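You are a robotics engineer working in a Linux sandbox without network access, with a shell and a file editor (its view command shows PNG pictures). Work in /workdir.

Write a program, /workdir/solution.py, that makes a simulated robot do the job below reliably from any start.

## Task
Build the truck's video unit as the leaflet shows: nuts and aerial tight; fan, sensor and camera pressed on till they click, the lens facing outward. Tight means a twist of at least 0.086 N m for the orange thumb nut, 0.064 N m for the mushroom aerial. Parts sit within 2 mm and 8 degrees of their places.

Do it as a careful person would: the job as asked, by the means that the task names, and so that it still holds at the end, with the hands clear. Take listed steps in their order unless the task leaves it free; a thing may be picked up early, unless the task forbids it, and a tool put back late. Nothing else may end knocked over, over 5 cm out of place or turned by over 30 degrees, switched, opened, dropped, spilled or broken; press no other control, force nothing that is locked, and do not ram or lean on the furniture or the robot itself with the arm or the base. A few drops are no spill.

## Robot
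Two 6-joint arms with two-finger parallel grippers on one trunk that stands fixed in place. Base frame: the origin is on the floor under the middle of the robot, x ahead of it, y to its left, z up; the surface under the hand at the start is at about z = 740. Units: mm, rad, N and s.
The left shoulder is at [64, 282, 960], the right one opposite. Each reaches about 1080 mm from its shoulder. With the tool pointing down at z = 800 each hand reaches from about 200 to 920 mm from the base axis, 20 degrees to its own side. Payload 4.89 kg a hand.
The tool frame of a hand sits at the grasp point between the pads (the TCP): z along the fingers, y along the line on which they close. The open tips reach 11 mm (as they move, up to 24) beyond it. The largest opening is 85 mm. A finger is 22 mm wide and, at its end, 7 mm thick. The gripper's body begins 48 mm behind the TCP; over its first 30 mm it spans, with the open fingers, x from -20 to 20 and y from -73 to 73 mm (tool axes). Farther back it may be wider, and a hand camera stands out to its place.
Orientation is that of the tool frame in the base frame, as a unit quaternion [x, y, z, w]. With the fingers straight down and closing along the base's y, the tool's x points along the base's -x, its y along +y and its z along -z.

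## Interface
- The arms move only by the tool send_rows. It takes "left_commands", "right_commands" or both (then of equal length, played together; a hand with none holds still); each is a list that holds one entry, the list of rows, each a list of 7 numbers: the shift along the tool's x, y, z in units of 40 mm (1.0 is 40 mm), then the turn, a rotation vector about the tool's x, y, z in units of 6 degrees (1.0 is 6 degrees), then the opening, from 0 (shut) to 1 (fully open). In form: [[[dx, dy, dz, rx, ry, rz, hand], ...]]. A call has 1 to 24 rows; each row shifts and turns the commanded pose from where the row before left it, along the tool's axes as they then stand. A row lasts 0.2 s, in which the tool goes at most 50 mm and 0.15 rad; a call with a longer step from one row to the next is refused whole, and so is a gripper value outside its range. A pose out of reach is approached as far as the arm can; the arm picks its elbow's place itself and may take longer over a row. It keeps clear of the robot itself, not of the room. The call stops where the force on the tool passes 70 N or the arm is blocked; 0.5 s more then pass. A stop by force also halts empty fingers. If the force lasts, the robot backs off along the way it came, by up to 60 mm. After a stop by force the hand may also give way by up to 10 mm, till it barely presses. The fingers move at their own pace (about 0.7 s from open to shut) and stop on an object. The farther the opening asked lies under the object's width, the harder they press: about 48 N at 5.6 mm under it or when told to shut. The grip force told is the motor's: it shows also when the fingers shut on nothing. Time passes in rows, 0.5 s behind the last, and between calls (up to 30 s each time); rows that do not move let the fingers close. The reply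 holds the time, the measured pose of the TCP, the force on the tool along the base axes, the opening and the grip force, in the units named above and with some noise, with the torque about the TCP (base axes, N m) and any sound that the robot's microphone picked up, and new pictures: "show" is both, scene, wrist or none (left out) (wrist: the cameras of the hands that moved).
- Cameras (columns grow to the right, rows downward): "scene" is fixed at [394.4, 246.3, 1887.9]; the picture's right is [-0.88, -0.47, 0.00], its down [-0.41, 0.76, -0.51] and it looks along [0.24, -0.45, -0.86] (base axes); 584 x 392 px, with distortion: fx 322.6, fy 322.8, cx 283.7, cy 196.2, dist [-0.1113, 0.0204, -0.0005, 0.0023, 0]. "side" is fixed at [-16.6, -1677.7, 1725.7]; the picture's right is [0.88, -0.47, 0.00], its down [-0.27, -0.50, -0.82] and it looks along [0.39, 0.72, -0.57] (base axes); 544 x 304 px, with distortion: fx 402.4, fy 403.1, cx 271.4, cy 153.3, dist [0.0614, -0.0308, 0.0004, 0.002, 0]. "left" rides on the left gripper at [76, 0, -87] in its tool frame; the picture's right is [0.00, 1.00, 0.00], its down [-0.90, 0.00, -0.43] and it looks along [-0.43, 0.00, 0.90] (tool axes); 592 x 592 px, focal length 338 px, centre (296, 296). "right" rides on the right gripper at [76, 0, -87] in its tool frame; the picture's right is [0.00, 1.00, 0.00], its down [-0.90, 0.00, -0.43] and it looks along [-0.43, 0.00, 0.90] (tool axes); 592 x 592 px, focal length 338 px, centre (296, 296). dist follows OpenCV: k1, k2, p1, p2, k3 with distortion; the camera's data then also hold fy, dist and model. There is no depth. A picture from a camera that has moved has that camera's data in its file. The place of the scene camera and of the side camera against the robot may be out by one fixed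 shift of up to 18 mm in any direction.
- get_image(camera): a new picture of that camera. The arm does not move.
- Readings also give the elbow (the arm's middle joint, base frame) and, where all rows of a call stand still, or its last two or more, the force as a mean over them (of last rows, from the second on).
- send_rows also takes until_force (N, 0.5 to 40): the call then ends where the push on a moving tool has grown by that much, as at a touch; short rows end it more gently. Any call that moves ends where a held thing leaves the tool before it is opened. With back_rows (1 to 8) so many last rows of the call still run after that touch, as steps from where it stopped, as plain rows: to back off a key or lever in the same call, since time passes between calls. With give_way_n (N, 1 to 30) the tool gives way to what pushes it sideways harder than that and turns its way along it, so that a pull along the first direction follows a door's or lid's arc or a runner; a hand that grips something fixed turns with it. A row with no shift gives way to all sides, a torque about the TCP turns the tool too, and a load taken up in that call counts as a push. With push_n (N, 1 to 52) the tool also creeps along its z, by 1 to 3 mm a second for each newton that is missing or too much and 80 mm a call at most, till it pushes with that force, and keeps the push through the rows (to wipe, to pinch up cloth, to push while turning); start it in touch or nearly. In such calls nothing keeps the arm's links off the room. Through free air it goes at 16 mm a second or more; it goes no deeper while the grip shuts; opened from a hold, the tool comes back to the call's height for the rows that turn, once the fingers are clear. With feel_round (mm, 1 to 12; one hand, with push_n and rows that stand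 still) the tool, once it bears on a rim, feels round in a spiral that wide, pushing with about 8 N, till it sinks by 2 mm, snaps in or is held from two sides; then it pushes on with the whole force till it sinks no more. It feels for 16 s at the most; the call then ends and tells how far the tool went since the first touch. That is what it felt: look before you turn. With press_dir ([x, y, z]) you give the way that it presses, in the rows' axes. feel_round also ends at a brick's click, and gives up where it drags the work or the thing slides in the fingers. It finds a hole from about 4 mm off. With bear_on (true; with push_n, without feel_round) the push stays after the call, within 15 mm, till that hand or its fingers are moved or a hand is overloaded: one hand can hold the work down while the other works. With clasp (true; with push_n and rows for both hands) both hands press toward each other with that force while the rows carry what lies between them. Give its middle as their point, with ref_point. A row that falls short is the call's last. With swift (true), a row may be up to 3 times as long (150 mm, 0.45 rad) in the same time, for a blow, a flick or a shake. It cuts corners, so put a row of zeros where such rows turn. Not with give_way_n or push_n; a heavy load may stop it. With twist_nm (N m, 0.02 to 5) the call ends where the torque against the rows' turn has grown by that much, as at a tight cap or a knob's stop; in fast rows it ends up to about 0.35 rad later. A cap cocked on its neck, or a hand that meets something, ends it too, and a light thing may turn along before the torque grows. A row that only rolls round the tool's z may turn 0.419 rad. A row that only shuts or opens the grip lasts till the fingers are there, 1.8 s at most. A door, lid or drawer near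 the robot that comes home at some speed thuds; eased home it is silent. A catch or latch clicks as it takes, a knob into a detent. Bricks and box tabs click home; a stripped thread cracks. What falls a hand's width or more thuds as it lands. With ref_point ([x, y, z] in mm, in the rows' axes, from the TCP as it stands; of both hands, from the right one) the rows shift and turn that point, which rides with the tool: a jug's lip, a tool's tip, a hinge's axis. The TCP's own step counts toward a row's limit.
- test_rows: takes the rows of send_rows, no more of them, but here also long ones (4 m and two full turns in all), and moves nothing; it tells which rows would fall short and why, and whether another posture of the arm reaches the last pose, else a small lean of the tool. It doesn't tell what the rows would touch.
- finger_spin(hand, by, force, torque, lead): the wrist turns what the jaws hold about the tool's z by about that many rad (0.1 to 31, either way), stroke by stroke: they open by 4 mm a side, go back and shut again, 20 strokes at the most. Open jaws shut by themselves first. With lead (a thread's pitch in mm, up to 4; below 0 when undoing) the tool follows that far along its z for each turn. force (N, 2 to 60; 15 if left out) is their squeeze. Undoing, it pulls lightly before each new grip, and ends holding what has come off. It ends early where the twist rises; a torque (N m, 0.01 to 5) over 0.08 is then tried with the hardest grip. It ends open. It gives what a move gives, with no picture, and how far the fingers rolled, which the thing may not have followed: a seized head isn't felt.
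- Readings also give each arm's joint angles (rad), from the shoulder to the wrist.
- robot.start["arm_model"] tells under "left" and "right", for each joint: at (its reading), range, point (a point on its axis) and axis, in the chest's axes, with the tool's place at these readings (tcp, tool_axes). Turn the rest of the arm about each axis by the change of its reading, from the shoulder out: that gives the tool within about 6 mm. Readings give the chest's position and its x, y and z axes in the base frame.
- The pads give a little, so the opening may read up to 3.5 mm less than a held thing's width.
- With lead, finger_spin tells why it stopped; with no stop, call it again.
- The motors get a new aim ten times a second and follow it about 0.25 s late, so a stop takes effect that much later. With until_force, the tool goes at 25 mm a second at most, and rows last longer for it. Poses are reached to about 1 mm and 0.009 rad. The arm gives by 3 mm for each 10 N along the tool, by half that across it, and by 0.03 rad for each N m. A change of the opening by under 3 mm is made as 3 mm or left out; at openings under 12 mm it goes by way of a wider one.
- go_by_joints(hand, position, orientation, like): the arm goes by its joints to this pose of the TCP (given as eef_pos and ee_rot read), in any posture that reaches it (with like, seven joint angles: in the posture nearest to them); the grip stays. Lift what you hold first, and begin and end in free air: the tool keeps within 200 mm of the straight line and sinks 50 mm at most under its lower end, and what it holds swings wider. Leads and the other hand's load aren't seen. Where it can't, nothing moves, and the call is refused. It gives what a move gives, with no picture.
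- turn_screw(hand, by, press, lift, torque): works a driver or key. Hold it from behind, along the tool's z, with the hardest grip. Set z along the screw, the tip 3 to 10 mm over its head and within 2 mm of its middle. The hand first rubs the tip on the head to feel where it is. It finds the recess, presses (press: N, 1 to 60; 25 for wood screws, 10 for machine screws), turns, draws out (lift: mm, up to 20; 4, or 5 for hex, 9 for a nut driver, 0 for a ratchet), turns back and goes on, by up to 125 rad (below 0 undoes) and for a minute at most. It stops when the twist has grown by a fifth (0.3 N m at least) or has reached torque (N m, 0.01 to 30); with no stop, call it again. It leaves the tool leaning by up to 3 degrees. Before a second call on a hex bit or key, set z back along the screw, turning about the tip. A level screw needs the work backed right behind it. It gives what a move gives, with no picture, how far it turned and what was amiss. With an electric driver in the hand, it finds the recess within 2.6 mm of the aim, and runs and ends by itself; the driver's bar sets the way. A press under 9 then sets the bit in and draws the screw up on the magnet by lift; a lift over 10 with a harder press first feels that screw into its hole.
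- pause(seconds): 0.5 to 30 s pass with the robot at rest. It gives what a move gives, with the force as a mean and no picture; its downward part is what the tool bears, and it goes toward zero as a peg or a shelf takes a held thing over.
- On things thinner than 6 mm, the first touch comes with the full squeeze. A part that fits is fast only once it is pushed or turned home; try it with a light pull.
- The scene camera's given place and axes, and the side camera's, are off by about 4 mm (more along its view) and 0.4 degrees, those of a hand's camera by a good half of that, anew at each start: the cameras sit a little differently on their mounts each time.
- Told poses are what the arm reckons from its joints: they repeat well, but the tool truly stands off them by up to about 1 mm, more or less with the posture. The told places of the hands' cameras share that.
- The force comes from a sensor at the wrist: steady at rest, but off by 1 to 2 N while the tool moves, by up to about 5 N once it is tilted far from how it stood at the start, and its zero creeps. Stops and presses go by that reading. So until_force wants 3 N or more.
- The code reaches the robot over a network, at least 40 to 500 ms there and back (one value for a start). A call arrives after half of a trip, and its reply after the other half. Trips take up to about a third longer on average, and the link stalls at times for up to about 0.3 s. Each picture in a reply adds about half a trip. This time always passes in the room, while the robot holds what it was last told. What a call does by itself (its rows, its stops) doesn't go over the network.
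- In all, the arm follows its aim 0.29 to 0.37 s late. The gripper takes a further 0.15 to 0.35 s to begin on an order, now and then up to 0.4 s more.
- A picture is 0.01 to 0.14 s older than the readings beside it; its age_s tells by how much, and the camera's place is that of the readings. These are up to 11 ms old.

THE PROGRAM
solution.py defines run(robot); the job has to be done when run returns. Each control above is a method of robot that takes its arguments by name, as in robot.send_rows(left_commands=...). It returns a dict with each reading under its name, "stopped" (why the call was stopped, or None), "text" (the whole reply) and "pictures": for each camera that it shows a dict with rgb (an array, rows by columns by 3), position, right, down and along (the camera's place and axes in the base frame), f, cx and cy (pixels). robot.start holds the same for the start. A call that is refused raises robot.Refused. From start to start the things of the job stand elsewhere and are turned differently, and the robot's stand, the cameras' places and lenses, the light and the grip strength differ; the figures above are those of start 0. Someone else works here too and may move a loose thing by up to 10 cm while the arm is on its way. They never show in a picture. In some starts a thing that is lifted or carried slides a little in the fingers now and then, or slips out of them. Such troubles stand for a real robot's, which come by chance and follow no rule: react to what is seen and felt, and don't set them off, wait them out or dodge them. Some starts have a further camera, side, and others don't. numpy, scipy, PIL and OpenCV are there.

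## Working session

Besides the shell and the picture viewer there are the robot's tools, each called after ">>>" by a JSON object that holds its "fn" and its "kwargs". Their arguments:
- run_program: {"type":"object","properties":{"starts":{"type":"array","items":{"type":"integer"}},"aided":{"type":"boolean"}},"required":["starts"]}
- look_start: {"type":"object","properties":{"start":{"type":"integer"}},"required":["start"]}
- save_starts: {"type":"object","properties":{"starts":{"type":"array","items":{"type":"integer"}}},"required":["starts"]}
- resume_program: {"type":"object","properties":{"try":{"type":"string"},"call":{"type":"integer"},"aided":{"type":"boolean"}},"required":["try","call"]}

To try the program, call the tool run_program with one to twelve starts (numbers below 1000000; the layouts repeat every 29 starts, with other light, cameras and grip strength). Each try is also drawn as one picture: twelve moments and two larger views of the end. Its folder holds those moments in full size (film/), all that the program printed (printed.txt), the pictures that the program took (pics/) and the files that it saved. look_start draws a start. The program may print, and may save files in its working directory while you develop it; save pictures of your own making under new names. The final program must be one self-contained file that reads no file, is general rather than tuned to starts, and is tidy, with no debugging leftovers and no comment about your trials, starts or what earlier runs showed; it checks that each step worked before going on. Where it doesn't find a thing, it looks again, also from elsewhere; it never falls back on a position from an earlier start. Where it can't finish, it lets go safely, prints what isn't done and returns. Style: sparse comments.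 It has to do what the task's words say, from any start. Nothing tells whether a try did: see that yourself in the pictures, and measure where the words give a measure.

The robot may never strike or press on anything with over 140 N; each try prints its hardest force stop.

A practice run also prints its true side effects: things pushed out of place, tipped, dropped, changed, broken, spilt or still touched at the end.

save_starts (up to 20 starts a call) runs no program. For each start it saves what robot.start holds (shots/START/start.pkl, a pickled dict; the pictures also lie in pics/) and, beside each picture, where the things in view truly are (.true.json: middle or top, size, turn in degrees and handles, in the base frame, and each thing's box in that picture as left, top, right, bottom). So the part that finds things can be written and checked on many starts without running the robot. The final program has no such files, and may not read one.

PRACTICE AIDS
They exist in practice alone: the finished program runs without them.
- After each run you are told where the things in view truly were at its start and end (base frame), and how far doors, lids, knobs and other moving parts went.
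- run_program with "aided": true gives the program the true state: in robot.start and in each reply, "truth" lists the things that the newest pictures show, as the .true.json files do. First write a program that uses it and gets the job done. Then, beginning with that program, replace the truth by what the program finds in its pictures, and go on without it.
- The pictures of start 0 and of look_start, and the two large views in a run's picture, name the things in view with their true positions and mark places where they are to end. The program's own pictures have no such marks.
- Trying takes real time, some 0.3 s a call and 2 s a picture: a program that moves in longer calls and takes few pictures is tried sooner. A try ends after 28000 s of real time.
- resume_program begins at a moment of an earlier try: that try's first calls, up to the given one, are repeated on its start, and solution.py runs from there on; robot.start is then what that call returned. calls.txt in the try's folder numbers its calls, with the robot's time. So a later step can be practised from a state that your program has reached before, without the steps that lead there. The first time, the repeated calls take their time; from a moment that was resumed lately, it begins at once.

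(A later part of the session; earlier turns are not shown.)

```bash
cd /workdir; cat p1_vision.py
```

```text
"""Builds the truck's video unit: finds the parts with the hand cameras, stacks them on the mount, tightens and presses them."""
from collections import namedtuple

import cv2
import numpy as np
from scipy.spatial.transform import Rotation

cv2.setNumThreads(1)

EX, EY, EZ = np.eye(3)
DOWN = np.diag([-1., 1., -1.])
TABLE_Z = 740.
BOARD = np.array([500., 224., 6.])
PLATE = np.array([156., 64., 5.])
LENS = np.array([76., 0., -87.])


# ---------------------------------------------------------------- geometry

def rot(v):
    return cv2.Rodrigues(np.asarray(v, float))[0]


def rotvec(R):
    return Rotation.from_matrix(R).as_rotvec()


def nearest_rotation(matrix):
    u, _, v = np.linalg.svd(matrix)
    return u @ v


def about(axis, degrees):
    return rot(axis * np.radians(degrees))


def unit(v):
    return v / max(np.linalg.norm(v), 1e-9)


def angle(a, b):
    return np.degrees(np.arccos(np.clip(unit(a) @ unit(b), -1, 1)))


def swing(a, b):
    """The least rotation that takes direction a to direction b."""
    return about(unit(np.cross(a, b)), angle(a, b))


def heading(v):
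    return np.degrees(np.arctan2(v[1], v[0]))


class Pose:
    def __init__(self, R, t):
        self.R, self.t = np.array(R, float), np.array(t, float)

    def __call__(self, points):
        return np.asarray(points, float) @ self.R.T + self.t

    def __mul__(self, other):
        return Pose(self.R @ other.R, self(other.t))

    def inv(self):
        return Pose(self.R.T, -self.R.T @ self.t)

    def shifted(self, v):
        return Pose(self.R, self.t + v)

    def turned(self, R, pivot):
        return Pose(R @ self.R, pivot + R @ (self.t - pivot))


def ring(r, z, x=0., y=0., n=28):
    a = np.arange(n) * 2 * np.pi / n
    return np.c_[x + r * np.cos(a), y + r * np.sin(a), np.full(n, z)]


def lathe(*profile, x=0., y=0.):
    return np.vstack([ring(r * 1.004, z, x, y) for r, z in profile])


def box(xs, ys, zs):
    return np.array([(x, y, z) for x in xs for y in ys for z in zs], float)


def slab(lx, ly, r, *zs):
    corner = ring(r, 0, n=12)
    flat = np.vstack([corner + [sx * (lx / 2 - r), sy * (ly / 2 - r), 0] for sx in (-1, 1) for sy in (-1, 1)])
    flat = flat[cv2.convexHull(flat[:, :2].astype(np.float32), returnPoints=False)[:, 0]]
    return np.vstack([flat + z * EZ for z in zs])


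def tip_z(opening):
    """How far the finger tips reach beyond the TCP."""
    return np.sqrt(57.5 ** 2 - (opening / 2 - 5.5) ** 2) - 33.2


def hand_hulls(opening):
    w, t = opening / 2, tip_z(opening)
    elbow = 62 + .13 * opening
    finger = [box((-11, 11), (w, w + 7), (t - 38, t)),
              box((-8, 8), (w + 5, w + 12.5), (t - 40, t - 6)),
              np.vstack([box((-15, 15), (w, w + 13), [t - 36]), box((-19, 19), (.3 * w, 24), [-80])]),
              np.vstack([box((-14, 14), (w + 5, w + 29), [t - 42]), box((-19, 19), (24, elbow), (-57 - .25 * opening, -80))])]
    return finger + [h * [1, -1, 1] for h in finger] + [box((-19, 19), (-40, 40), (-46, -80))]


# ---------------------------------------------------------------- the parts, each from convex pieces, origin under its middle

Piece = namedtuple('Piece', 'points colour facing', defaults=[None])
STUDS = [(-20, -20), (20, 20), (-20, 20), (20, -20)]


def bores(r, *zs):
    return [Piece(ring(r, z), 'hole', EZ if z else -EZ) for z in zs]


def circuit(colour, block, top):
    eyes = [Piece(ring(4.5, 2, x, y), 'gold', EZ) for x, y in STUDS]
    return [Piece(slab(52, 52, 3, 0, 2), colour), Piece(box((-block, block), (-block, block), (2, top)), None)] + eyes


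def camera_pieces():
    body = box((-10, 10), (-12, 12), (0, 28))
    lens = lathe((6.75, 10), (6.75, 19.5))[:, [2, 1, 0]] * [-1, 1, 1] + 18 * EZ
    faces = [Piece(body[body @ n > 0], 'crease', n) for n in (EZ, EY, -EY)]
    return [Piece(body, 'white'), Piece(lens, 'jet')] + faces


SHAPES = {
    'grommet': [Piece(lathe((5.75, 0), (5.75, 10)), 'red')] + bores(2.15, 0, 10),
    'standoff': [Piece(lathe((5, 0), (5, 14)), 'brass')] + bores(2.2, 0, 14),
    'nut': [Piece(lathe((8, 3), (8, 20)), 'orange'), Piece(lathe((5.25, 0), (5.25, 3)), 'orange')] + bores(2.2, 0, 20),
    'aerial': [Piece(lathe((7, 48), (11, 51.5), (11, 63.5), (7.5, 67)), 'red'), Piece(lathe((4, 10), (4, 48)), 'black'),
               Piece(lathe((7, 0), (7, 10)), 'brass')],
    'green board': circuit('green', 9, 13),
    'purple board': circuit('purple', 12, 12),
    'fan': [Piece(lathe((16, 0), (16, 11)), 'black'), Piece(ring(16, 11), 'crease', EZ)],
    'sensor': [Piece(lathe((12, 6), (12, 9), (10, 12), (5, 14)), 'brass'), Piece(lathe((12, 0), (12, 6)), 'black')],
    'camera': camera_pieces(),
    'plate': [Piece(slab(*PLATE[:2], 4, 0), 'blue', EZ)],
}
HEIGHT = {kind: max(p.points[:, 2].max() for p in pieces) for kind, pieces in SHAPES.items()}


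class Part:
    def __init__(self, kind, pose, score=0.):
        self.kind, self.pose, self.score, self.flat = kind, pose, score, False

    @property
    def middle(self):
        return self.pose(EZ * HEIGHT[self.kind] / 2)

    @property
    def axis(self):
        return self.pose.R[:, 2]

    def hulls(self):
        return [self.pose(p.points) for p in SHAPES[self.kind] if p.facing is None]

    def lowest(self):
        return min(h[:, 2].min() for h in self.hulls())

    def highest(self):
        return max(h[:, 2].max() for h in self.hulls())

    def within(self, frame):
        return Part(self.kind, frame * self.pose, self.score)


# ---------------------------------------------------------------- pictures

COLOURS = ['red', 'orange', 'brass', 'green', 'purple', 'blue', 'black', 'jet', 'white', 'wood']


def tones(rgb, wood):
    """Two log colour ratios and the log brightness, each against the wooden board."""
    r, g, b = np.moveaxis(np.log(np.maximum(rgb, 0) + np.float32(4)), -1, 0)
    return r - g - wood[0], g - b - wood[1], g - wood[2]


def likeness(colour, a, b, light):
    least = np.minimum
    margin = {
        'red': lambda: least(a - .4, .6 * (a - .25) - b),
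        'orange': lambda: least(least(a - .16 - .13 * b, .5 * (b - .45 * (a - .05))), a - .2),
        'brass': lambda: least(least(.6 * (b - .2 + np.clip(light - .3, 0, .3)), .2 + .14 * b - a), a + .2),
        'gold': lambda: least(a + .22, b + .25),
        'green': lambda: least(-.3 - a, b + .22),
        'purple': lambda: least(-.52 - b, a + .22),
        'blue': lambda: least(least(-.25 - a, -.22 - b), .3 * (light + 1.3)),
        'black': lambda: least(.3 * (-.75 - light), .2 - np.maximum(abs(a + .1), .7 * abs(b + .25))),
        'jet': lambda: .3 * (-1.25 - light - np.maximum(a, 0)),
        'white': lambda: least(.3 * (light + .9), .14 - np.maximum(abs(a + .13), abs(b + .25))),
        'wood': lambda: least(.11 - abs(a - .02), .16 - abs(b - .02)),
    }[colour]()
    return np.clip(.5 + 8 * margin, 0, 1)


class Eye:
    """What is known of one hand camera: its offset on its mount and the board's colour in it."""

    def __init__(self):
        self.offset = np.zeros(6)
        self.wood = np.float32([.18, .36, 4.85])


class View:
    def __init__(self, picture, eye, tool, opening):
        self.rgb = cv2.GaussianBlur(np.asarray(picture['rgb']), (0, 0), .6)
        self.eye, self.tool, self.opening, self.f = eye, tool, opening, picture['f']
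        self.centre = np.array([picture['cx'], picture['cy']]) - .5
        self.told = Pose(nearest_rotation(np.c_[picture['right'], picture['down'], picture['along']]), picture['position'])
        self.bits = None
        self.aim()

    def aim(self):
        self.pose = self.told * Pose(rot(self.eye.offset[3:]), self.eye.offset[:3])
        hidden = self.cover([self.tool(h) for h in hand_hulls(self.opening)], 2)
        hidden[:3] = hidden[-3:] = hidden[:, :3] = hidden[:, -3:] = 1
        self.hidden = hidden

    def project(self, points):
        d = (points - self.pose.t) @ self.pose.R
        return self.centre + self.f * d[..., :2] / np.maximum(d[..., 2:], 5)

    def depth(self, point):
        return (point - self.pose.t) @ self.pose.R[:, 2]

    def at_height(self, pixels, z):
        p = (np.asarray(pixels, float) - self.centre) / self.f
        ray = np.concatenate([p, np.ones_like(p[..., :1])], -1) @ self.pose.R.T
        return self.pose.t + ray * ((z - self.pose.t[2]) / np.minimum(ray[..., 2:], -1e-3))

    def cover(self, hulls, grow=0):
        mask = np.zeros(self.rgb.shape[:2], np.uint8)
        for h in hulls:
            cv2.fillConvexPoly(mask, cv2.convexHull(np.int32(np.round(self.project(h) * 8))), 1, shift=3)
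        return cv2.dilate(mask, np.ones((2 * grow + 1,) * 2, np.uint8))

    def sees(self, pixels, hidden=None):
        p = np.clip(np.round(pixels).astype(int), 0, np.array(self.hidden.shape[::-1]) - 1)
        return (self.hidden if hidden is None else hidden)[p[..., 1], p[..., 0]] == 0

    def share(self, colour, points):
        """The share of the points in sight that fall on that colour."""
        pixels = self.project(points)
        p = np.round(pixels[self.sees(pixels)]).astype(int)
        return self.mask(colour, (p[:, 1], p[:, 0])).sum() / max(len(p), 1)

    def sample(self, pixels):
        p = np.float32(pixels)
        return np.float32(cv2.remap(self.rgb, p[..., 0], p[..., 1], cv2.INTER_CUBIC, borderMode=cv2.BORDER_REPLICATE))

    def mask(self, colour, where=np.s_[:]):
        if self.bits is None:
            all_tones = tones(np.float32(self.rgb), self.eye.wood)
            self.bits = sum(np.uint16(likeness(c, *all_tones) > .5) << i for i, c in enumerate(COLOURS))
        return self.bits[where] & (1 << COLOURS.index(colour)) > 0

    def rate(self, points, normals):
        """Pixels moved along the normals for each millimetre that the points move."""
        d = (points - self.pose.t) @ self.pose.R
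        return (np.c_[normals, -(normals * d[:, :2]).sum(1) / d[:, 2]] * (self.f / d[:, 2:])) @ self.pose.R.T


# ---------------------------------------------------------------- fitting shapes to edges

def in_front(piece, other, eye):
    apart = piece.points.mean(0) - other.points.mean(0)
    k = np.argmax(abs(apart))
    return np.sign(apart[k]) * eye[k] > (np.sign(apart[k]) * piece.points[:, k]).min()


def outline(pieces, pose, view, hidden=None):
    """Yields each piece with the points and picture normals of its visible outline."""
    eye = pose.inv()(view.pose.t)
    shown = []
    for piece in pieces:
        if piece.facing is not None and unit(eye - piece.points.mean(0)) @ piece.facing < .25:
            continue
        points = pose(piece.points)
        pixels = view.project(points)
        order = cv2.convexHull(np.float32(pixels), returnPoints=False)[:, 0]
        points, pixels = points[order], pixels[order]
        edge = np.roll(pixels, -1, 0) - pixels
        length = np.hypot(*edge.T) + 1e-9
        shown.append((piece, points, pixels, length, edge[:, ::-1] * [1, -1] / length[:, None]))
    for piece, points, _, length, normals in shown:
        if piece.colour is None:
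            continue
        ends = np.cumsum(length)
        count = int(np.clip(ends[-1] / 2.5, 12, 48 + ends[-1] / 12))
        s = (np.arange(count) + .5) * ends[-1] / count
        k = np.searchsorted(ends, s)
        back = ((ends[k] - s) / length[k])[:, None]
        spots = points[k] * back + points[(k + 1) % len(points)] * (1 - back)
        pixels = view.project(spots)
        keep = view.sees(pixels, hidden)
        for other, _, corners, _, sides in shown:
            if other is piece or other.facing is not None or (piece.facing is not None and other is pieces[0]):
                continue
            if other.colour == piece.colour or not in_front(piece, other, eye):
                keep &= (pixels @ sides.T - (corners * sides).sum(1)).max(1) > .8
        if keep.any():
            yield piece, spots[keep], normals[k][keep]


def edges(view, colour, spots, normals, span):
    """How far along each normal the colour's edge lies, in pixels, and how clear it is."""
    steps = np.arange(-span - 3, span + 3.1, .5)
    rgb = view.sample(view.project(spots)[:, None] + normals[:, None] * steps[:, None])
    a, b, light = tones(rgb, view.eye.wood)
    slope = np.linalg.norm(rgb[:, 6:-4] - rgb[:, 4:-6], axis=2) / np.sqrt(rgb[:, 5:-5].mean(2) + 20)
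    here, before, after = slope[:, 1:-1], slope[:, :-2], slope[:, 2:]

    def inside(v):
        return (v[:, 1:-11] + v[:, 3:-9]) / 2

    def outside(v):
        return (v[:, 9:-3] + v[:, 11:-1]) / 2

    if colour == 'hole':
        bright = np.log(rgb.max(2) + 4)
        step = np.clip((outside(bright) - inside(bright)) * 3, 0, 1)
    elif colour == 'crease':
        step = np.full(here.shape, .5)
    else:
        like = likeness(colour, a, b, light)
        step = inside(like) * (1 - (.3 if colour == 'white' else .9) * outside(like))
    clear = (.03 + step) * here / (here + 1) * ((here >= before) & (here > after))
    best = (clear * np.sqrt(here) * np.exp(-.5 * (steps[6:-6] / span) ** 2)).argmax(1)
    pick = np.arange(len(best)), best
    bend = np.minimum(before[pick] - 2 * here[pick] + after[pick], -1e-6)
    return steps[6:-6][best] + np.clip(.25 * (before[pick] - after[pick]) / bend, -.3, .3), clear[pick]


def matches(kind, pose, view, span, riders=()):
    """Outline points, their picture rates, edge offsets, weights, and which of them bound a solid."""
    rows, hidden = [], view.hidden
    for part in [r.within(pose) for r in sorted(riders, key=Part.highest, reverse=True)] + [Part(kind, pose)]:
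        for piece, spots, normals in outline(SHAPES[part.kind], part.pose, view, hidden):
            if riders and piece.colour in ('hole', 'gold'):
                continue
            offset, weight = edges(view, piece.colour, spots, normals, span)
            rate = view.rate(spots, normals)
            if part.kind == 'plate':
                weight *= rate[:, 2] > -.1  # where its side shows, the edge is double
            rows.append((spots, rate, offset, weight, np.full(len(spots), piece.colour not in ('hole', 'crease', 'gold'))))
        if riders:
            hidden = hidden | view.cover(part.hulls(), 2)
    return [np.concatenate(c) for c in zip(*rows)]


def fit(kind, pose, views, shift=(8, 8, 4), turn=(25, 25, 25), axes=np.eye(3), spans=(6, 4, 3, 2, 2), riders=()):
    """Draws a shape onto its edges in the views; shift (mm) and turn (degrees) say how freely along the given axes."""
    frame = np.kron(np.eye(2), axes)
    prior = np.zeros((7, 7))
    prior[:6, :6] = frame @ np.diag(1 / np.r_[shift, np.radians(turn)] ** 2) @ frame.T
    prior[6, 6] = 1 / .15 ** 2
    part, total = Part(kind, pose), np.zeros(7)
    for span in spans:
        found = [m for m in (matches(kind, part.pose, v, span, riders) for v in views) if m]
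        if not found:
            return Part(kind, pose)
        spots, rate, offset, weight, solid = (np.concatenate(c) for c in zip(*found))
        J = np.c_[rate, np.cross(spots - part.middle, rate), solid]
        offset, step = offset - solid * total[6], np.zeros(7)
        for scale in (.7 * span, .4 * span, .25 * span):
            w = weight / (1 + ((offset - J @ step) / scale) ** 2) ** 2
            step = np.linalg.solve((J.T * w) @ J + prior, (J.T * w) @ offset - prior @ total)
        total += step
        part.pose = part.pose.turned(rot(step[3:6]), part.middle).shifted(step[:3])
        part.score = (weight * np.exp(-.5 * ((offset - J @ step) / .6) ** 2)).sum() / (len(weight) + 8)
    return part


# ---------------------------------------------------------------- finding the parts

# the colour that gives a part away, and that patch's least and greatest area (mm2)
CLUES = {
    'green board': ('green', 1000, 3600), 'purple board': ('purple', 1000, 3600), 'aerial': ('red', 220, 700),
    'fan': ('black', 500, 1700), 'sensor': ('brass', 270, 750), 'camera': ('jet', 30, 330),
    'nut': ('orange', 130, 520), 'grommet': ('red', 55, 280), 'standoff': ('brass', 35, 260),
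}
SPACERS = ('grommet', 'standoff')
ROUND = SPACERS + ('nut', 'aerial')
LYING = about(EY, 90)


def patches(view, mask, z):
    """The middle, area and long direction of each patch of a mask, as if it lay at height z."""
    mask = cv2.morphologyEx(np.uint8(mask), cv2.MORPH_OPEN, np.ones((3, 3), np.uint8))
    mask = cv2.morphologyEx(mask, cv2.MORPH_CLOSE, np.ones((3, 3), np.uint8))
    for contour in cv2.findContours(mask, cv2.RETR_EXTERNAL, cv2.CHAIN_APPROX_SIMPLE)[0]:
        pixels = cv2.convexHull(contour)[:, 0]
        flat = np.float32(view.at_height(pixels, z)[:, :2])
        middle, size, yaw = cv2.minAreaRect(flat)
        yield np.r_[middle, z], cv2.contourArea(flat), yaw + 90 * (size[1] > size[0])


def guesses(kind, view, spot, yaw, level):
    """Poses in which a part resting at that level could show its telling colour at that spot of the view."""
    def put(R, anchor):
        part = Part(kind, Pose(R, -R @ np.array(anchor, float)))
        return part.pose.shifted(view.at_height(view.project(spot), level - part.lowest()))

    middle = EZ * HEIGHT[kind] / 2
    if 'board' in kind:
        return [put(about(EZ, yaw), (0, 0, 2))]
    if kind in ('fan', 'sensor'):
        return [put(np.eye(3), 1.3 * middle)]
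    if kind == 'camera':
        leans = [np.eye(3), LYING] + [about(EY, a) for a in (-45, -22, 22, 45)] + [about(EX, a) for a in (-90, -45, -22, 22, 45, 90)]
        return [put(about(EZ, a) @ lean, (-15, 0, 18)) for a in range(0, 360, 15) for lean in leans]
    if kind == 'aerial':
        return [put(about(EZ, a) @ about(EY, 86), (0, 0, 57)) for a in range(0, 360, 6)] + [put(np.eye(3), (0, 0, 60))]
    leans = [(90, a) for a in range(0, 360 if kind == 'nut' else 180, 45)] + [(55, a) for a in range(0, 360, 45) if kind == 'nut']
    return [put(about(EZ, a) @ about(EY, lean), middle) for lean, a in [(0, 0)] + leans]


def colour_match(kind, pose, views):
    """How well the pieces' places in the views coincide with patches of their colours, from 0 to 1."""
    solids = [p for p in SHAPES[kind] if p.facing is None]
    both, either = np.zeros((2, len(solids)))
    for view in views:
        eye = pose.inv()(view.pose.t)
        pixels = [view.project(pose(p.points)) for p in solids]
        every = np.vstack(pixels)
        low = np.clip(every.min(0) - 4, 0, None).astype(int)
        window = np.s_[low[1]:max(int(every[:, 1].max()) + 5, 0), low[0]:max(int(every[:, 0].max()) + 5, 0)]
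        seen = view.hidden[window] == 0
        if not seen.any():
            continue
        label = np.zeros(seen.shape, np.uint8)
        for i in sorted(range(len(solids)), key=lambda i: sum(in_front(solids[i], o, eye) for o in solids if o is not solids[i])):
            cv2.fillConvexPoly(label, cv2.convexHull(np.int32(pixels[i] - low + .5)), i + 1)
        for i, piece in enumerate(solids):
            if piece.colour:
                mine = np.isin(label, [k + 1 for k, p in enumerate(solids) if p.colour == piece.colour]) & seen
                shown = view.mask(piece.colour, window) & seen
                both[i] += (mine & shown).sum()
                either[i] += (mine | shown & (piece.colour != 'white')).sum()
    return np.mean((both / np.maximum(either, 1))[[p.colour is not None for p in solids]])


def rated(part, views):
    part.score *= colour_match(part.kind, part.pose, views) ** .5
    return part


def fit_best(kind, poses, views):
    """The best of the fits that start from these poses; its score joins edges and colours."""
    if len(poses) > 20:
        match = np.array([colour_match(kind, p, views) for p in poses])
        poses = [poses[i] for i in np.argsort(-match)[:3 if kind == 'aerial' else 24] if match[i] > .3] or poses[:1]
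    spans = (12, 9, 6, 4) if kind == 'camera' else (7, 5, 3)
    tries = sorted((rated(fit(kind, p, views, shift=(8, 8, 6), spans=spans), views) for p in poses), key=lambda p: -p.score)
    return max((rated(fit(kind, p.pose, views, spans=(4, 3, 2, 2)), views) for p in tries[:3]), key=lambda p: p.score)


def lay_flat(part, views, level):
    """The part refitted as resting squarely at that level, where the pictures allow that."""
    tilt = angle(part.axis, EZ)
    rest = 0 if tilt < 45 or part.kind not in ROUND else 86.5 if part.kind == 'aerial' else 90
    if part.kind in SPACERS and tilt > 135:
        rest = 180
    if abs(tilt - rest) > (10 if part.kind in SPACERS + ('nut',) else 6):
        return part
    flat = Part(part.kind, part.pose.turned(about(unit(np.cross(EZ, part.axis)), rest - tilt), part.middle))
    sight = part.middle - np.mean([v.pose.t for v in views], 0)
    if abs(level - flat.lowest()) > 4:
        return part
    flat = fit(part.kind, flat.pose.shifted(sight * (level - flat.lowest()) / sight[2]), views, (3, 3, .01), (.01, .01, 10), spans=(4, 3, 2, 2))
    flat.flat = True
    return flat if rated(flat, views).score > .75 * part.score else part


def best_views(views, spot, count=3):
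    around = spot + ring(9, 0, n=6)
    usable = [v for v in views if v.sees(v.project(around)).sum() >= 4]
    return sorted(usable, key=lambda v: np.linalg.norm(v.pose.t - spot) + 40 * (~v.sees(v.project(around))).sum())[:count]


def find_parts(views, wanted, known, kinds=CLUES, levels=(TABLE_Z + 3,)):
    """All loose parts that the views show at spots for which wanted(spot) holds; known hulls are passed over."""
    taken = [v.cover(known, 2) | v.hidden for v in views]
    parts = []
    for kind in kinds:
        colour, smallest, largest = CLUES[kind]
        z, tried = np.mean(levels) + (18 if kind == 'camera' else 8), []
        while True:
            spots = [(v, spot, yaw) for v, used in zip(views, taken) for spot, area, yaw in patches(v, v.mask(colour) & (used == 0), z)
                     if smallest < area < largest and wanted(spot) and all(np.linalg.norm(spot - t) > 4 for t in tried)]
            if not spots:
                break
            view, spot, yaw = min(spots, key=lambda s: np.linalg.norm(s[1] - s[0].pose.t))
            tried.append(spot)
            near = best_views(views, spot)
            if not near:
                continue
            part = max((fit_best(kind, guesses(kind, view, spot, yaw, level), near) for level in levels), key=lambda p: p.score)
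            if part.score > .18 and min(levels) - 8 < part.lowest() < max(levels) + 13:
                parts.append(part)
                for v, used in zip(views, taken):
                    used |= v.cover(part.hulls(), 2)
    return parts


def square_up(part, views):
    """Turns a board's frame so that the heat sink's fins run along its y, or the coil's print along its x."""
    s = np.arange(-8, 8.1, .25)
    top = part.pose(box(s, s, [HEIGHT[part.kind]])).reshape(len(s), len(s), 3)
    lead = 0
    for view in views:
        grey = view.sample(view.project(top)).mean(2)
        grey /= grey.mean()
        if part.kind == 'purple board':
            lead += np.diff(grey, axis=0).var() - np.diff(grey, axis=1).var()
        else:
            ink = np.maximum(grey - 1.15 * np.median(grey), 0)
            lead += np.cov(s, aweights=ink.sum(1) + 1e-6) - np.cov(s, aweights=ink.sum(0) + 1e-6)
    if lead < 0:
        part.pose = part.pose * Pose(about(EZ, 90), np.zeros(3))


# ---------------------------------------------------------------- the mount; its x points to the rear, its origin is on the plate

JACK = (62, 17)
PINS = [(*STUDS[0], 40), (*STUDS[1], 40), (*STUDS[2], 33.3), (*STUDS[3], 33.3), (-58, -6, 8), (-58, 6, 8), (58, -17, 7.5)]
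FITTINGS = [lathe((1.8, 0), (1.8, h), x=x, y=y) for x, y, h in PINS] + [lathe((6, 0), (6, 12), x=JACK[0], y=JACK[1])]
PEGS = [(side * x, -75, 3) for side in (-1, 1) for x in (95, 135, 175, 215)] + [(205, 70, 5)]
FIXTURE = ([slab(*BOARD[:2], 6, -11, -5), slab(*PLATE[:2], 4, -5, 0)] + [lathe((2, -5), (2, h), x=x, y=y) for x, y, h in PEGS]
           + [box((sx * 64, sx * 84.5), (sy * 18, sy * 38.5), (-5, 1)) for sx in (-1, 1) for sy in (-1, 1)])


def find_mount(view):
    """The blue plate that has the board all round it, or None."""
    z = TABLE_Z + BOARD[2] + PLATE[2]
    around = np.vstack([box(np.linspace(-70, 70, 12), (-50, 50), [-5]), box((-97, 97), np.linspace(-30, 30, 5), [-5])])
    for spot, area, yaw in patches(view, view.mask('blue') & (view.hidden == 0), z):
        pose = Pose(about(EZ, yaw), spot)
        if .75 < area / (PLATE[0] * PLATE[1]) < 1.3 and view.share('wood', pose(around)) > .6:
            return fit('plate', pose, [view], shift=(8, 8, 2), turn=(.01, .01, 10), spans=(8, 5, 3)).pose


def learn_wood(eye, mount, views):
    points = mount(box(np.arange(-120, 121, 4), np.r_[-100:-45:4, 48:102:4], [-5]))
    seen = np.vstack([v.sample(v.project(points)[None])[0][v.sees(v.project(points))] for v in views])
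    eye.wood = np.median(tones(seen, np.zeros(3)), 1).astype(np.float32)
    for view in views:
        view.bits = None


def calibrate(eye, mount, views):
    """Solves for the plate's pose and the camera's offset on the hand together; returns the plate's pose."""
    sigma = np.r_[20, 20, 5, .2, [2.5] * 3, [.004] * 3, .3, [.25] * 3 * len(views)]
    total = np.zeros(len(sigma))
    for span in (12, 9, 6, 4, 3, 2, 2):
        rows = []
        for i, view in enumerate(views):
            found = matches('plate', mount, view, span)
            if found:
                spots, rate, offset, weight, _ = found
                J = np.zeros((len(spots), len(sigma)))
                J[:, :3] = J[:, 11 + 3 * i:14 + 3 * i] = rate
                J[:, 3] = np.cross(spots - mount.t, rate)[:, 2]
                J[:, 4:7] = -rate @ view.pose.R
                J[:, 7:10] = -np.cross(spots - view.pose.t, rate) @ view.pose.R
                J[:, 10] = 1
                rows.append((J, offset - J[:, 10:] @ total[10:], weight))
        J, offset, weight = (np.concatenate(c) for c in zip(*rows))
        step = np.zeros(len(sigma))
        for scale in (span, .5 * span, .25 * span):
            w = weight / (1 + ((offset - J @ step) / scale) ** 2) ** 2
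            step = np.linalg.solve((J.T * w) @ J + np.diag(sigma ** -2), (J.T * w) @ offset - total / sigma ** 2)
        total += step
        mount = mount.turned(rot(EZ * step[3]), mount.t).shifted(step[:3])
        eye.offset = eye.offset + step[4:10]
        for view in views:
            view.aim()
    jack = ring(3.5, 4, *JACK)
    ends = [mount, mount * Pose(about(EZ, 180), np.zeros(3))]
    return max(ends, key=lambda m: sum(v.share('brass', m(jack)) for v in views))
```

```bash
cd /workdir; cat p2_arm.py
```

```text
# ---------------------------------------------------------------- the arms

PITCH = .5


class Trouble(Exception):
    """A step went wrong in a way that a fresh look may mend."""


class Arm:
    def __init__(self, robot, side):
        self.robot, self.side, self.sign, self.eye = robot, side, 1 if side == 'left' else -1, Eye()
        model = robot.start['arm_model'][side]
        chest = Pose(np.transpose(robot.start['chest axes']), robot.start['chest position'])
        self.used = np.any(model['axis'], axis=1)
        self.zero, self.limits = np.array(model['at'])[self.used], np.array(model['range'])[self.used]
        self.pivots, self.axes = chest(model['point'])[self.used], (model['axis'] @ chest.R.T)[self.used]
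        self.tool_at_zero = chest * Pose(nearest_rotation(np.transpose(model['tool_axes'])), model['tcp'])
        self.spin = np.sign(self.axes[5] @ self.tool_at_zero.R[:, 2])
        self.snaps = self.holds = 0
        self.read(robot.start)
        self.aim, self.grip = self.pose, min(self.opening, 85)

    def read(self, reply):
        def value(name):
            return np.array(reply[f'{self.side}_{name}'], float)

        self.pose = Pose(Rotation.from_quat(value('ee_rot')).as_matrix(), value('eef_pos'))
        self.opening, self.force, self.joints = float(value('opening')), value('contact_force'), value('joint angles')[self.used]
        self.snaps += any(line.startswith('heard') and 'snap' in line for line in reply['text'].splitlines())
        return reply

    def forward(self, joints):
        link, pivots, axes = Pose(np.eye(3), np.zeros(3)), [], []
        for pivot, axis, turn in zip(self.pivots, self.axes, joints - self.zero):
            pivots.append(link(pivot))
            axes.append(link.R @ axis)
            R = rot(unit(axis) * turn)
            link = link * Pose(R, pivot - R @ pivot)
        return link * self.tool_at_zero, np.array(pivots), np.array(axes)

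    def solve(self, pose):
        """Joint angles for the pose in the present posture, with some room to the limits and the table, or None."""
        joints = self.zero.copy()
        joints[5] += self.spin * np.radians(heading(self.tool_at_zero.R.T @ pose.R[:, 0]))
        stretched = 0
        for _ in range(25):
            tool, pivots, axes = self.forward(joints)
            error = np.r_[pose.t - tool.t, 300 * rotvec(pose.R @ tool.R.T)]
            if np.linalg.norm(error) < .5:
                joints[5] = (joints[5] + np.pi) % (2 * np.pi) - np.pi
                room = np.minimum(joints - self.limits[:, 0], self.limits[:, 1] - joints)
                return joints if room.min() > .12 and room[5] > .25 and pivots[:, 2].min() > TABLE_Z + 100 else None
            J = np.vstack([np.cross(axes, tool.t - pivots).T, 300 * axes.T])
            step = np.linalg.solve(J.T @ J + 20 * np.eye(6), J.T @ error)
            joints += step * min(1, .5 / abs(step).max())
            stretched += joints[2] < .1
            joints[2] = max(joints[2], .1)
            if stretched > 2:
                return None

    def within_reach(self, pose):
        """The pose, drawn toward the shoulder as far as needed."""
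        inward = unit((self.pivots[0] - pose.t) * [1, 1, 0])
        return next((p for p in (pose.shifted(inward * d) for d in range(0, 200, 8)) if self.solve(p) is not None), pose)

    def rows(self, target, pace):
        start = self.aim
        tilt = rotvec(swing(start.R[:, 2], target.R[:, 2]))
        roll = np.radians(heading(start.R.T @ rot(-tilt) @ target.R[:, 0]))
        if abs(roll) > .1 and (goal := self.solve(target)) is not None:
            roll += 2 * np.pi * np.round((self.spin * (goal[5] - self.joints[5]) - roll) / (2 * np.pi))
        way = target.t - start.t
        count = int(np.ceil(max(np.linalg.norm(way) / pace, (np.linalg.norm(tilt) + abs(roll)) / .145, 1)))
        turns = [rot(tilt * s) @ start.R @ rot(EZ * roll * s) for s in np.linspace(0, 1, count + 1)]
        return [np.r_[a.T @ way / count / 40, rotvec(a.T @ b) / np.radians(6), self.grip / 85].tolist() for a, b in zip(turns, turns[1:])]

    def send(self, rows, **options):
        """Plays the rows and tells why they were stopped, if they were."""
        stopped = self.read(self.robot.send_rows(**{f'{self.side}_commands': [rows]}, **options))['stopped']
        if stopped:
            self.aim = self.pose
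        if self.holds and (self.opening < self.holds - 4.5 or 'left the tool' in str(stopped)):
            self.holds, self.aim = 0, self.pose
            raise Trouble('the part slipped out of the fingers')
        return stopped

    def move(self, target, opening=None, pace=45, until=None):
        """Goes straight to the target; with until (N) it may end at a touch, and tells whether it did."""
        self.grip = self.grip if opening is None else min(opening, 85)
        for _ in range(2):
            rows = self.rows(target, pace)
            for i in range(0, len(rows), 24):
                if stopped := self.send(rows[i:i + 24], **({'until_force': until} if until else {})):
                    if until:
                        return True
                    raise Trouble(f'the {self.side} arm was stopped: {stopped}')
            self.aim = target
            short = np.linalg.norm(self.pose.t - target.t) + 100 * np.linalg.norm(rotvec(self.pose.R @ target.R.T))
            if until or short < 5:
                return False
            if np.linalg.norm(self.force) > 12:
                break
            self.aim = self.pose
        raise Trouble(f'the {self.side} arm fell short')

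    def lower(self, depth, until, pace=3):
        return self.move(self.aim.shifted(-EZ * depth), pace=pace, until=until)

    def rise(self, height):
        self.move(self.aim.shifted(EZ * height), pace=20)

    def settle(self, target, point=np.zeros(3), within=.5):
        """Goes to the target and trims until that point of the tool is in its place."""
        self.move(target)
        for _ in range(5):
            miss = target(point) - self.pose(point)
            if np.hypot(*miss[:2]) < within and abs(miss[2]) < 1.2:
                break
            self.send(self.rows(self.aim.shifted(.6 * miss), 45))
            self.aim = self.aim.shifted(.6 * miss)

    def push(self, force, rows=6, roll=0, **options):
        """Presses straight down, rolling by that much (rad) in each row."""
        row = [0, 0, 0, 0, 0, roll / np.radians(6), self.grip / 85]
        stopped = self.send([row] * rows, push_n=force, press_dir=(self.pose.R.T @ -EZ).tolist(), **options)
        if not stopped:
            self.aim = self.pose.shifted(-EZ * .46 * np.clip(self.force[2], 0, force))  # the aim stays where the arm's give left it
        return stopped

    def jaws(self, opening):
        self.grip, self.holds = min(opening, 85), 0
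        self.send([[0.] * 6 + [self.grip / 85]])

    def twirl(self, by, torque):
        reply = self.read(self.robot.finger_spin(hand=self.side, by=by, force=30, torque=torque, lead=PITCH))
        self.aim, self.grip = self.pose, self.opening
        return reply

    def look(self):
        self.read(self.robot.pause(seconds=.5))
        return View(self.robot.get_image(camera=self.side)['pictures'][self.side], self.eye, self.pose, self.opening)


# ---------------------------------------------------------------- room for the hand

def hand_points(shut, opened):
    """Points on the hand's outside while it closes from one opening to the other: FINGERS on the fingers, then the rest."""
    w, far, t, elbow = shut / 2 + .5, opened / 2, tip_z(shut), 62 + .13 * opened
    finger = np.vstack([box(np.linspace(-11, 11, 7), np.linspace(w, far + 7, 4), [t]),
                        box((-11, 11), (w, far + 7), t - np.arange(4, 33, 4)), box((-8, 0, 8), [far + 12.5], t - np.arange(6, 33, 5))])
    link = [box((-17, 0, 17), [y], [z]) for y, z in np.linspace((far + 30, t - 40), (elbow, -57), 4)]
    rest = np.vstack([box((-15, 0, 15), far + np.array([2, 15]), [t - 40]), box((-19, 19), np.linspace(7, elbow - 8, 4), (-48, -62)),
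                      box((-56, -42, 56, 70, 84), (7, 20), [-80]), box((-56, 94), (7, 20), (-92, -104, -116))] + link)
    mirror = [1, -1, 1]
    return np.vstack([finger, finger * mirror, rest, rest * mirror, ring(38, -80, n=12), ring(50, -170, n=8), ring(90, -250, n=8)])


FINGERS = 2 * (28 + 32 + 18)


def widened(heights, radius):
    return cv2.dilate(heights, cv2.getStructuringElement(cv2.MORPH_ELLIPSE, (2 * radius + 1,) * 2))


class Clutter:
    """How high unknown things may stand round the work, carved down by the pictures, on a 4 mm grid."""

    def __init__(self, centre):
        self.origin, self.heights = centre[:2] - 500, np.full((250, 250), 100, np.float32)

    def carve(self, view, known):
        bare = np.uint8(view.mask('wood') | view.mask('white')) | view.cover(known, 4)
        unseen = cv2.morphologyEx(1 - bare, cv2.MORPH_OPEN, np.ones((5, 5), np.uint8)) | view.hidden
        for up in range(0, 100, 8):
            rows, columns = np.nonzero(self.heights > up)
            points = np.c_[self.origin + 4 * np.c_[columns, rows], np.full(len(rows), TABLE_Z + 3 + up)]
            empty = view.sees(view.project(points), unseen)
            self.heights[rows[empty], columns[empty]] = up


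class Room:
    """Heights of the known things on a millimetre grid, with the clutter round them."""

    def __init__(self, mount, hulls, clutter):
        self.mount, self.origin, self.table = mount, clutter.origin, mount.t[2] - PLATE[2] - BOARD[2]
        heights = np.full((1000, 1000), self.table, np.float32)
        for h in sorted(hulls, key=lambda h: h[:, 2].max()):
            cv2.fillConvexPoly(heights, cv2.convexHull(np.int32((h[:, :2] - self.origin) * 8)), float(h[:, 2].max()), shift=3)
        self.heights = {reach: widened(heights, reach) for reach in (1, 4, 9)}
        self.clutter = [widened(clutter.heights, reach) for reach in (1, 4)]

    def read(self, grid, points):
        cell = np.clip(np.round((points[..., :2] - self.origin) * len(grid) / 1000), 0, len(grid) - 1).astype(int)
        return grid[cell[..., 1], cell[..., 0]]

    def over(self, points, reach):
        """How high the points are over the known things within that reach of them."""
        return points[..., 2] - self.read(self.heights[reach], points)

    def gap(self, hand, reach=1):
        return min(self.over(hand[:FINGERS], reach).min(), self.over(hand[FINGERS:], 9).min() - 2)

    def risk(self, points):
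        """How far the points stray into what no picture has shown empty, or toward the leaflet behind the board."""
        up = points[..., 2] - self.table
        inside, beside = (up < self.read(grid, points) for grid in self.clutter)
        doubt = (inside + .4 * beside * (up > 25)) * np.interp(up, (40, 50), (1, .4))
        beyond = (points[..., 0] - self.mount.t[0] - 160 - .45 * up) * (up > 35)
        return 2 * np.sqrt(doubt.sum(-1)) + np.maximum(beyond, 0).max(-1) / 4


# ---------------------------------------------------------------- grasps

# width between the pads, the closing axes, the points that the pads should cover, and how low on the part the tips may go
Grip = namedtuple('Grip', 'width axes contact floor')
Grasp = namedtuple('Grasp', 'pose grip axis cost risk')
AROUND = ring(1, 0, n=36)
SPARE = 7  # how much wider than a part the jaws open


def side_grip(width, low, high, floor):
    return Grip(width, AROUND, box([0], [0], np.linspace(low, high, 6)), floor)


def end_grip(length):
    return Grip(length, [EZ, -EZ], ring(3.5, length / 2, n=6), None)


def block_grips(width, high):
    return [Grip(width, [EY, -EY], box((-6, 6), [0], (6, high)), 4), Grip(width, [EX, -EX], box([0], (-6, 6), (6, high)), 4)]


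GRIPS = {
    'grommet': [side_grip(11.5, 3, 9, 1.3), end_grip(10)],
    'standoff': [side_grip(10, 5, 13, 2.5), end_grip(14)],
    'nut': [side_grip(16, 5, 19, 12.5), end_grip(20)],
    'aerial': [side_grip(22, 52, 63, 49), side_grip(8, 22, 32, None)],
    'fan': [side_grip(32, 4, 10, 1.5)],
    'sensor': [side_grip(24, 3.5, 8, 1.3)],
    'camera': [Grip(24, [EY, -EY], box((-6, 6), [0], (12, 24)), 6), Grip(29.5, [EX, -EX], box([-4.75], (-4, 4), (14, 22)), None)],
    'green board': block_grips(18, 11),
    'purple board': block_grips(24, 11),
}


def tool_axes(closing, pointing):
    pointing = unit(pointing - closing * (closing @ pointing))
    return np.c_[np.cross(closing, pointing), closing, pointing]


def plan_grasp(arm, part, room, shun):
    """The best way for this arm to take the part, or None; shun holds closing directions that have failed."""
    upright = angle(part.axis, EZ) < 50
    options = []
    for grip in GRIPS[part.kind]:
        contact = part.pose(grip.contact)
        points, tip = hand_points(grip.width, grip.width + SPARE), tip_z(grip.width)
        for axis in grip.axes:
            closing = part.pose.R @ axis
            if abs(closing[2]) > .62:
                continue
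            square = [tool_axes(closing, -part.axis)] if upright and grip.floor else []
            for R in square + [about(closing, lean) @ tool_axes(closing, -EZ) for lean in (0, 8, -8, 16, -16, 28, -28, 38, -38)]:
                askew = angle(R[:, 2], -part.axis)
                for aside in (0, 6, -6):
                    depth = (contact @ R[:, 2]).max() - contact.mean(0) @ R[:, 2] + min(.45 * grip.width + 2, 7)
                    pose = Pose(R, contact.mean(0) + R @ [aside, 0, depth - tip])
                    if square:
                        pose = pose.shifted(R[:, 2] * min(part.pose.inv()(pose(points[:28]))[:, 2].min() - grip.floor, 0))
                    for _ in range(2):
                        pose = pose.shifted(-R[:, 2] * max(1.1 - room.gap(pose(points)), 0) / -R[2, 2])
                    local, hand = pose.inv()(contact), pose(points)
                    cover = np.clip(np.minimum(tip - local[:, 2], 11.5 - abs(local[:, 0])) / 2.5, 0, 1).mean()
                    cover = min(cover * (2.2 if part.kind == 'nut' and upright else 1), 1)
                    if cover < .3 or room.gap(hand) < .5:
                        continue
                    cost = (25 * (1 - cover) + .12 * angle(R[:, 2], -EZ) + .5 * abs(aside) + 6 * (grip.floor is None)
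                            - .6 * min(room.gap(hand, 4), 0) + .015 * angle(R[:, 0], -EX) + sum(10 * abs(closing @ s) ** 4 for s in shun))
                    if upright:
                        cost += 7 * (askew > 1 or aside != 0)
                    elif part.kind not in ROUND:
                        cost += .5 * max(askew - 55, 0)
                    elif part.kind not in SPACERS:
                        cost += 6 * (R[:, 0] @ part.axis < 0)
                    risk = room.risk(hand)
                    options.append(Grasp(pose, grip, axis, cost + risk, risk))
    return next((g for g in sorted(options, key=lambda g: g.cost) if arm.solve(g.pose) is not None), None)
```

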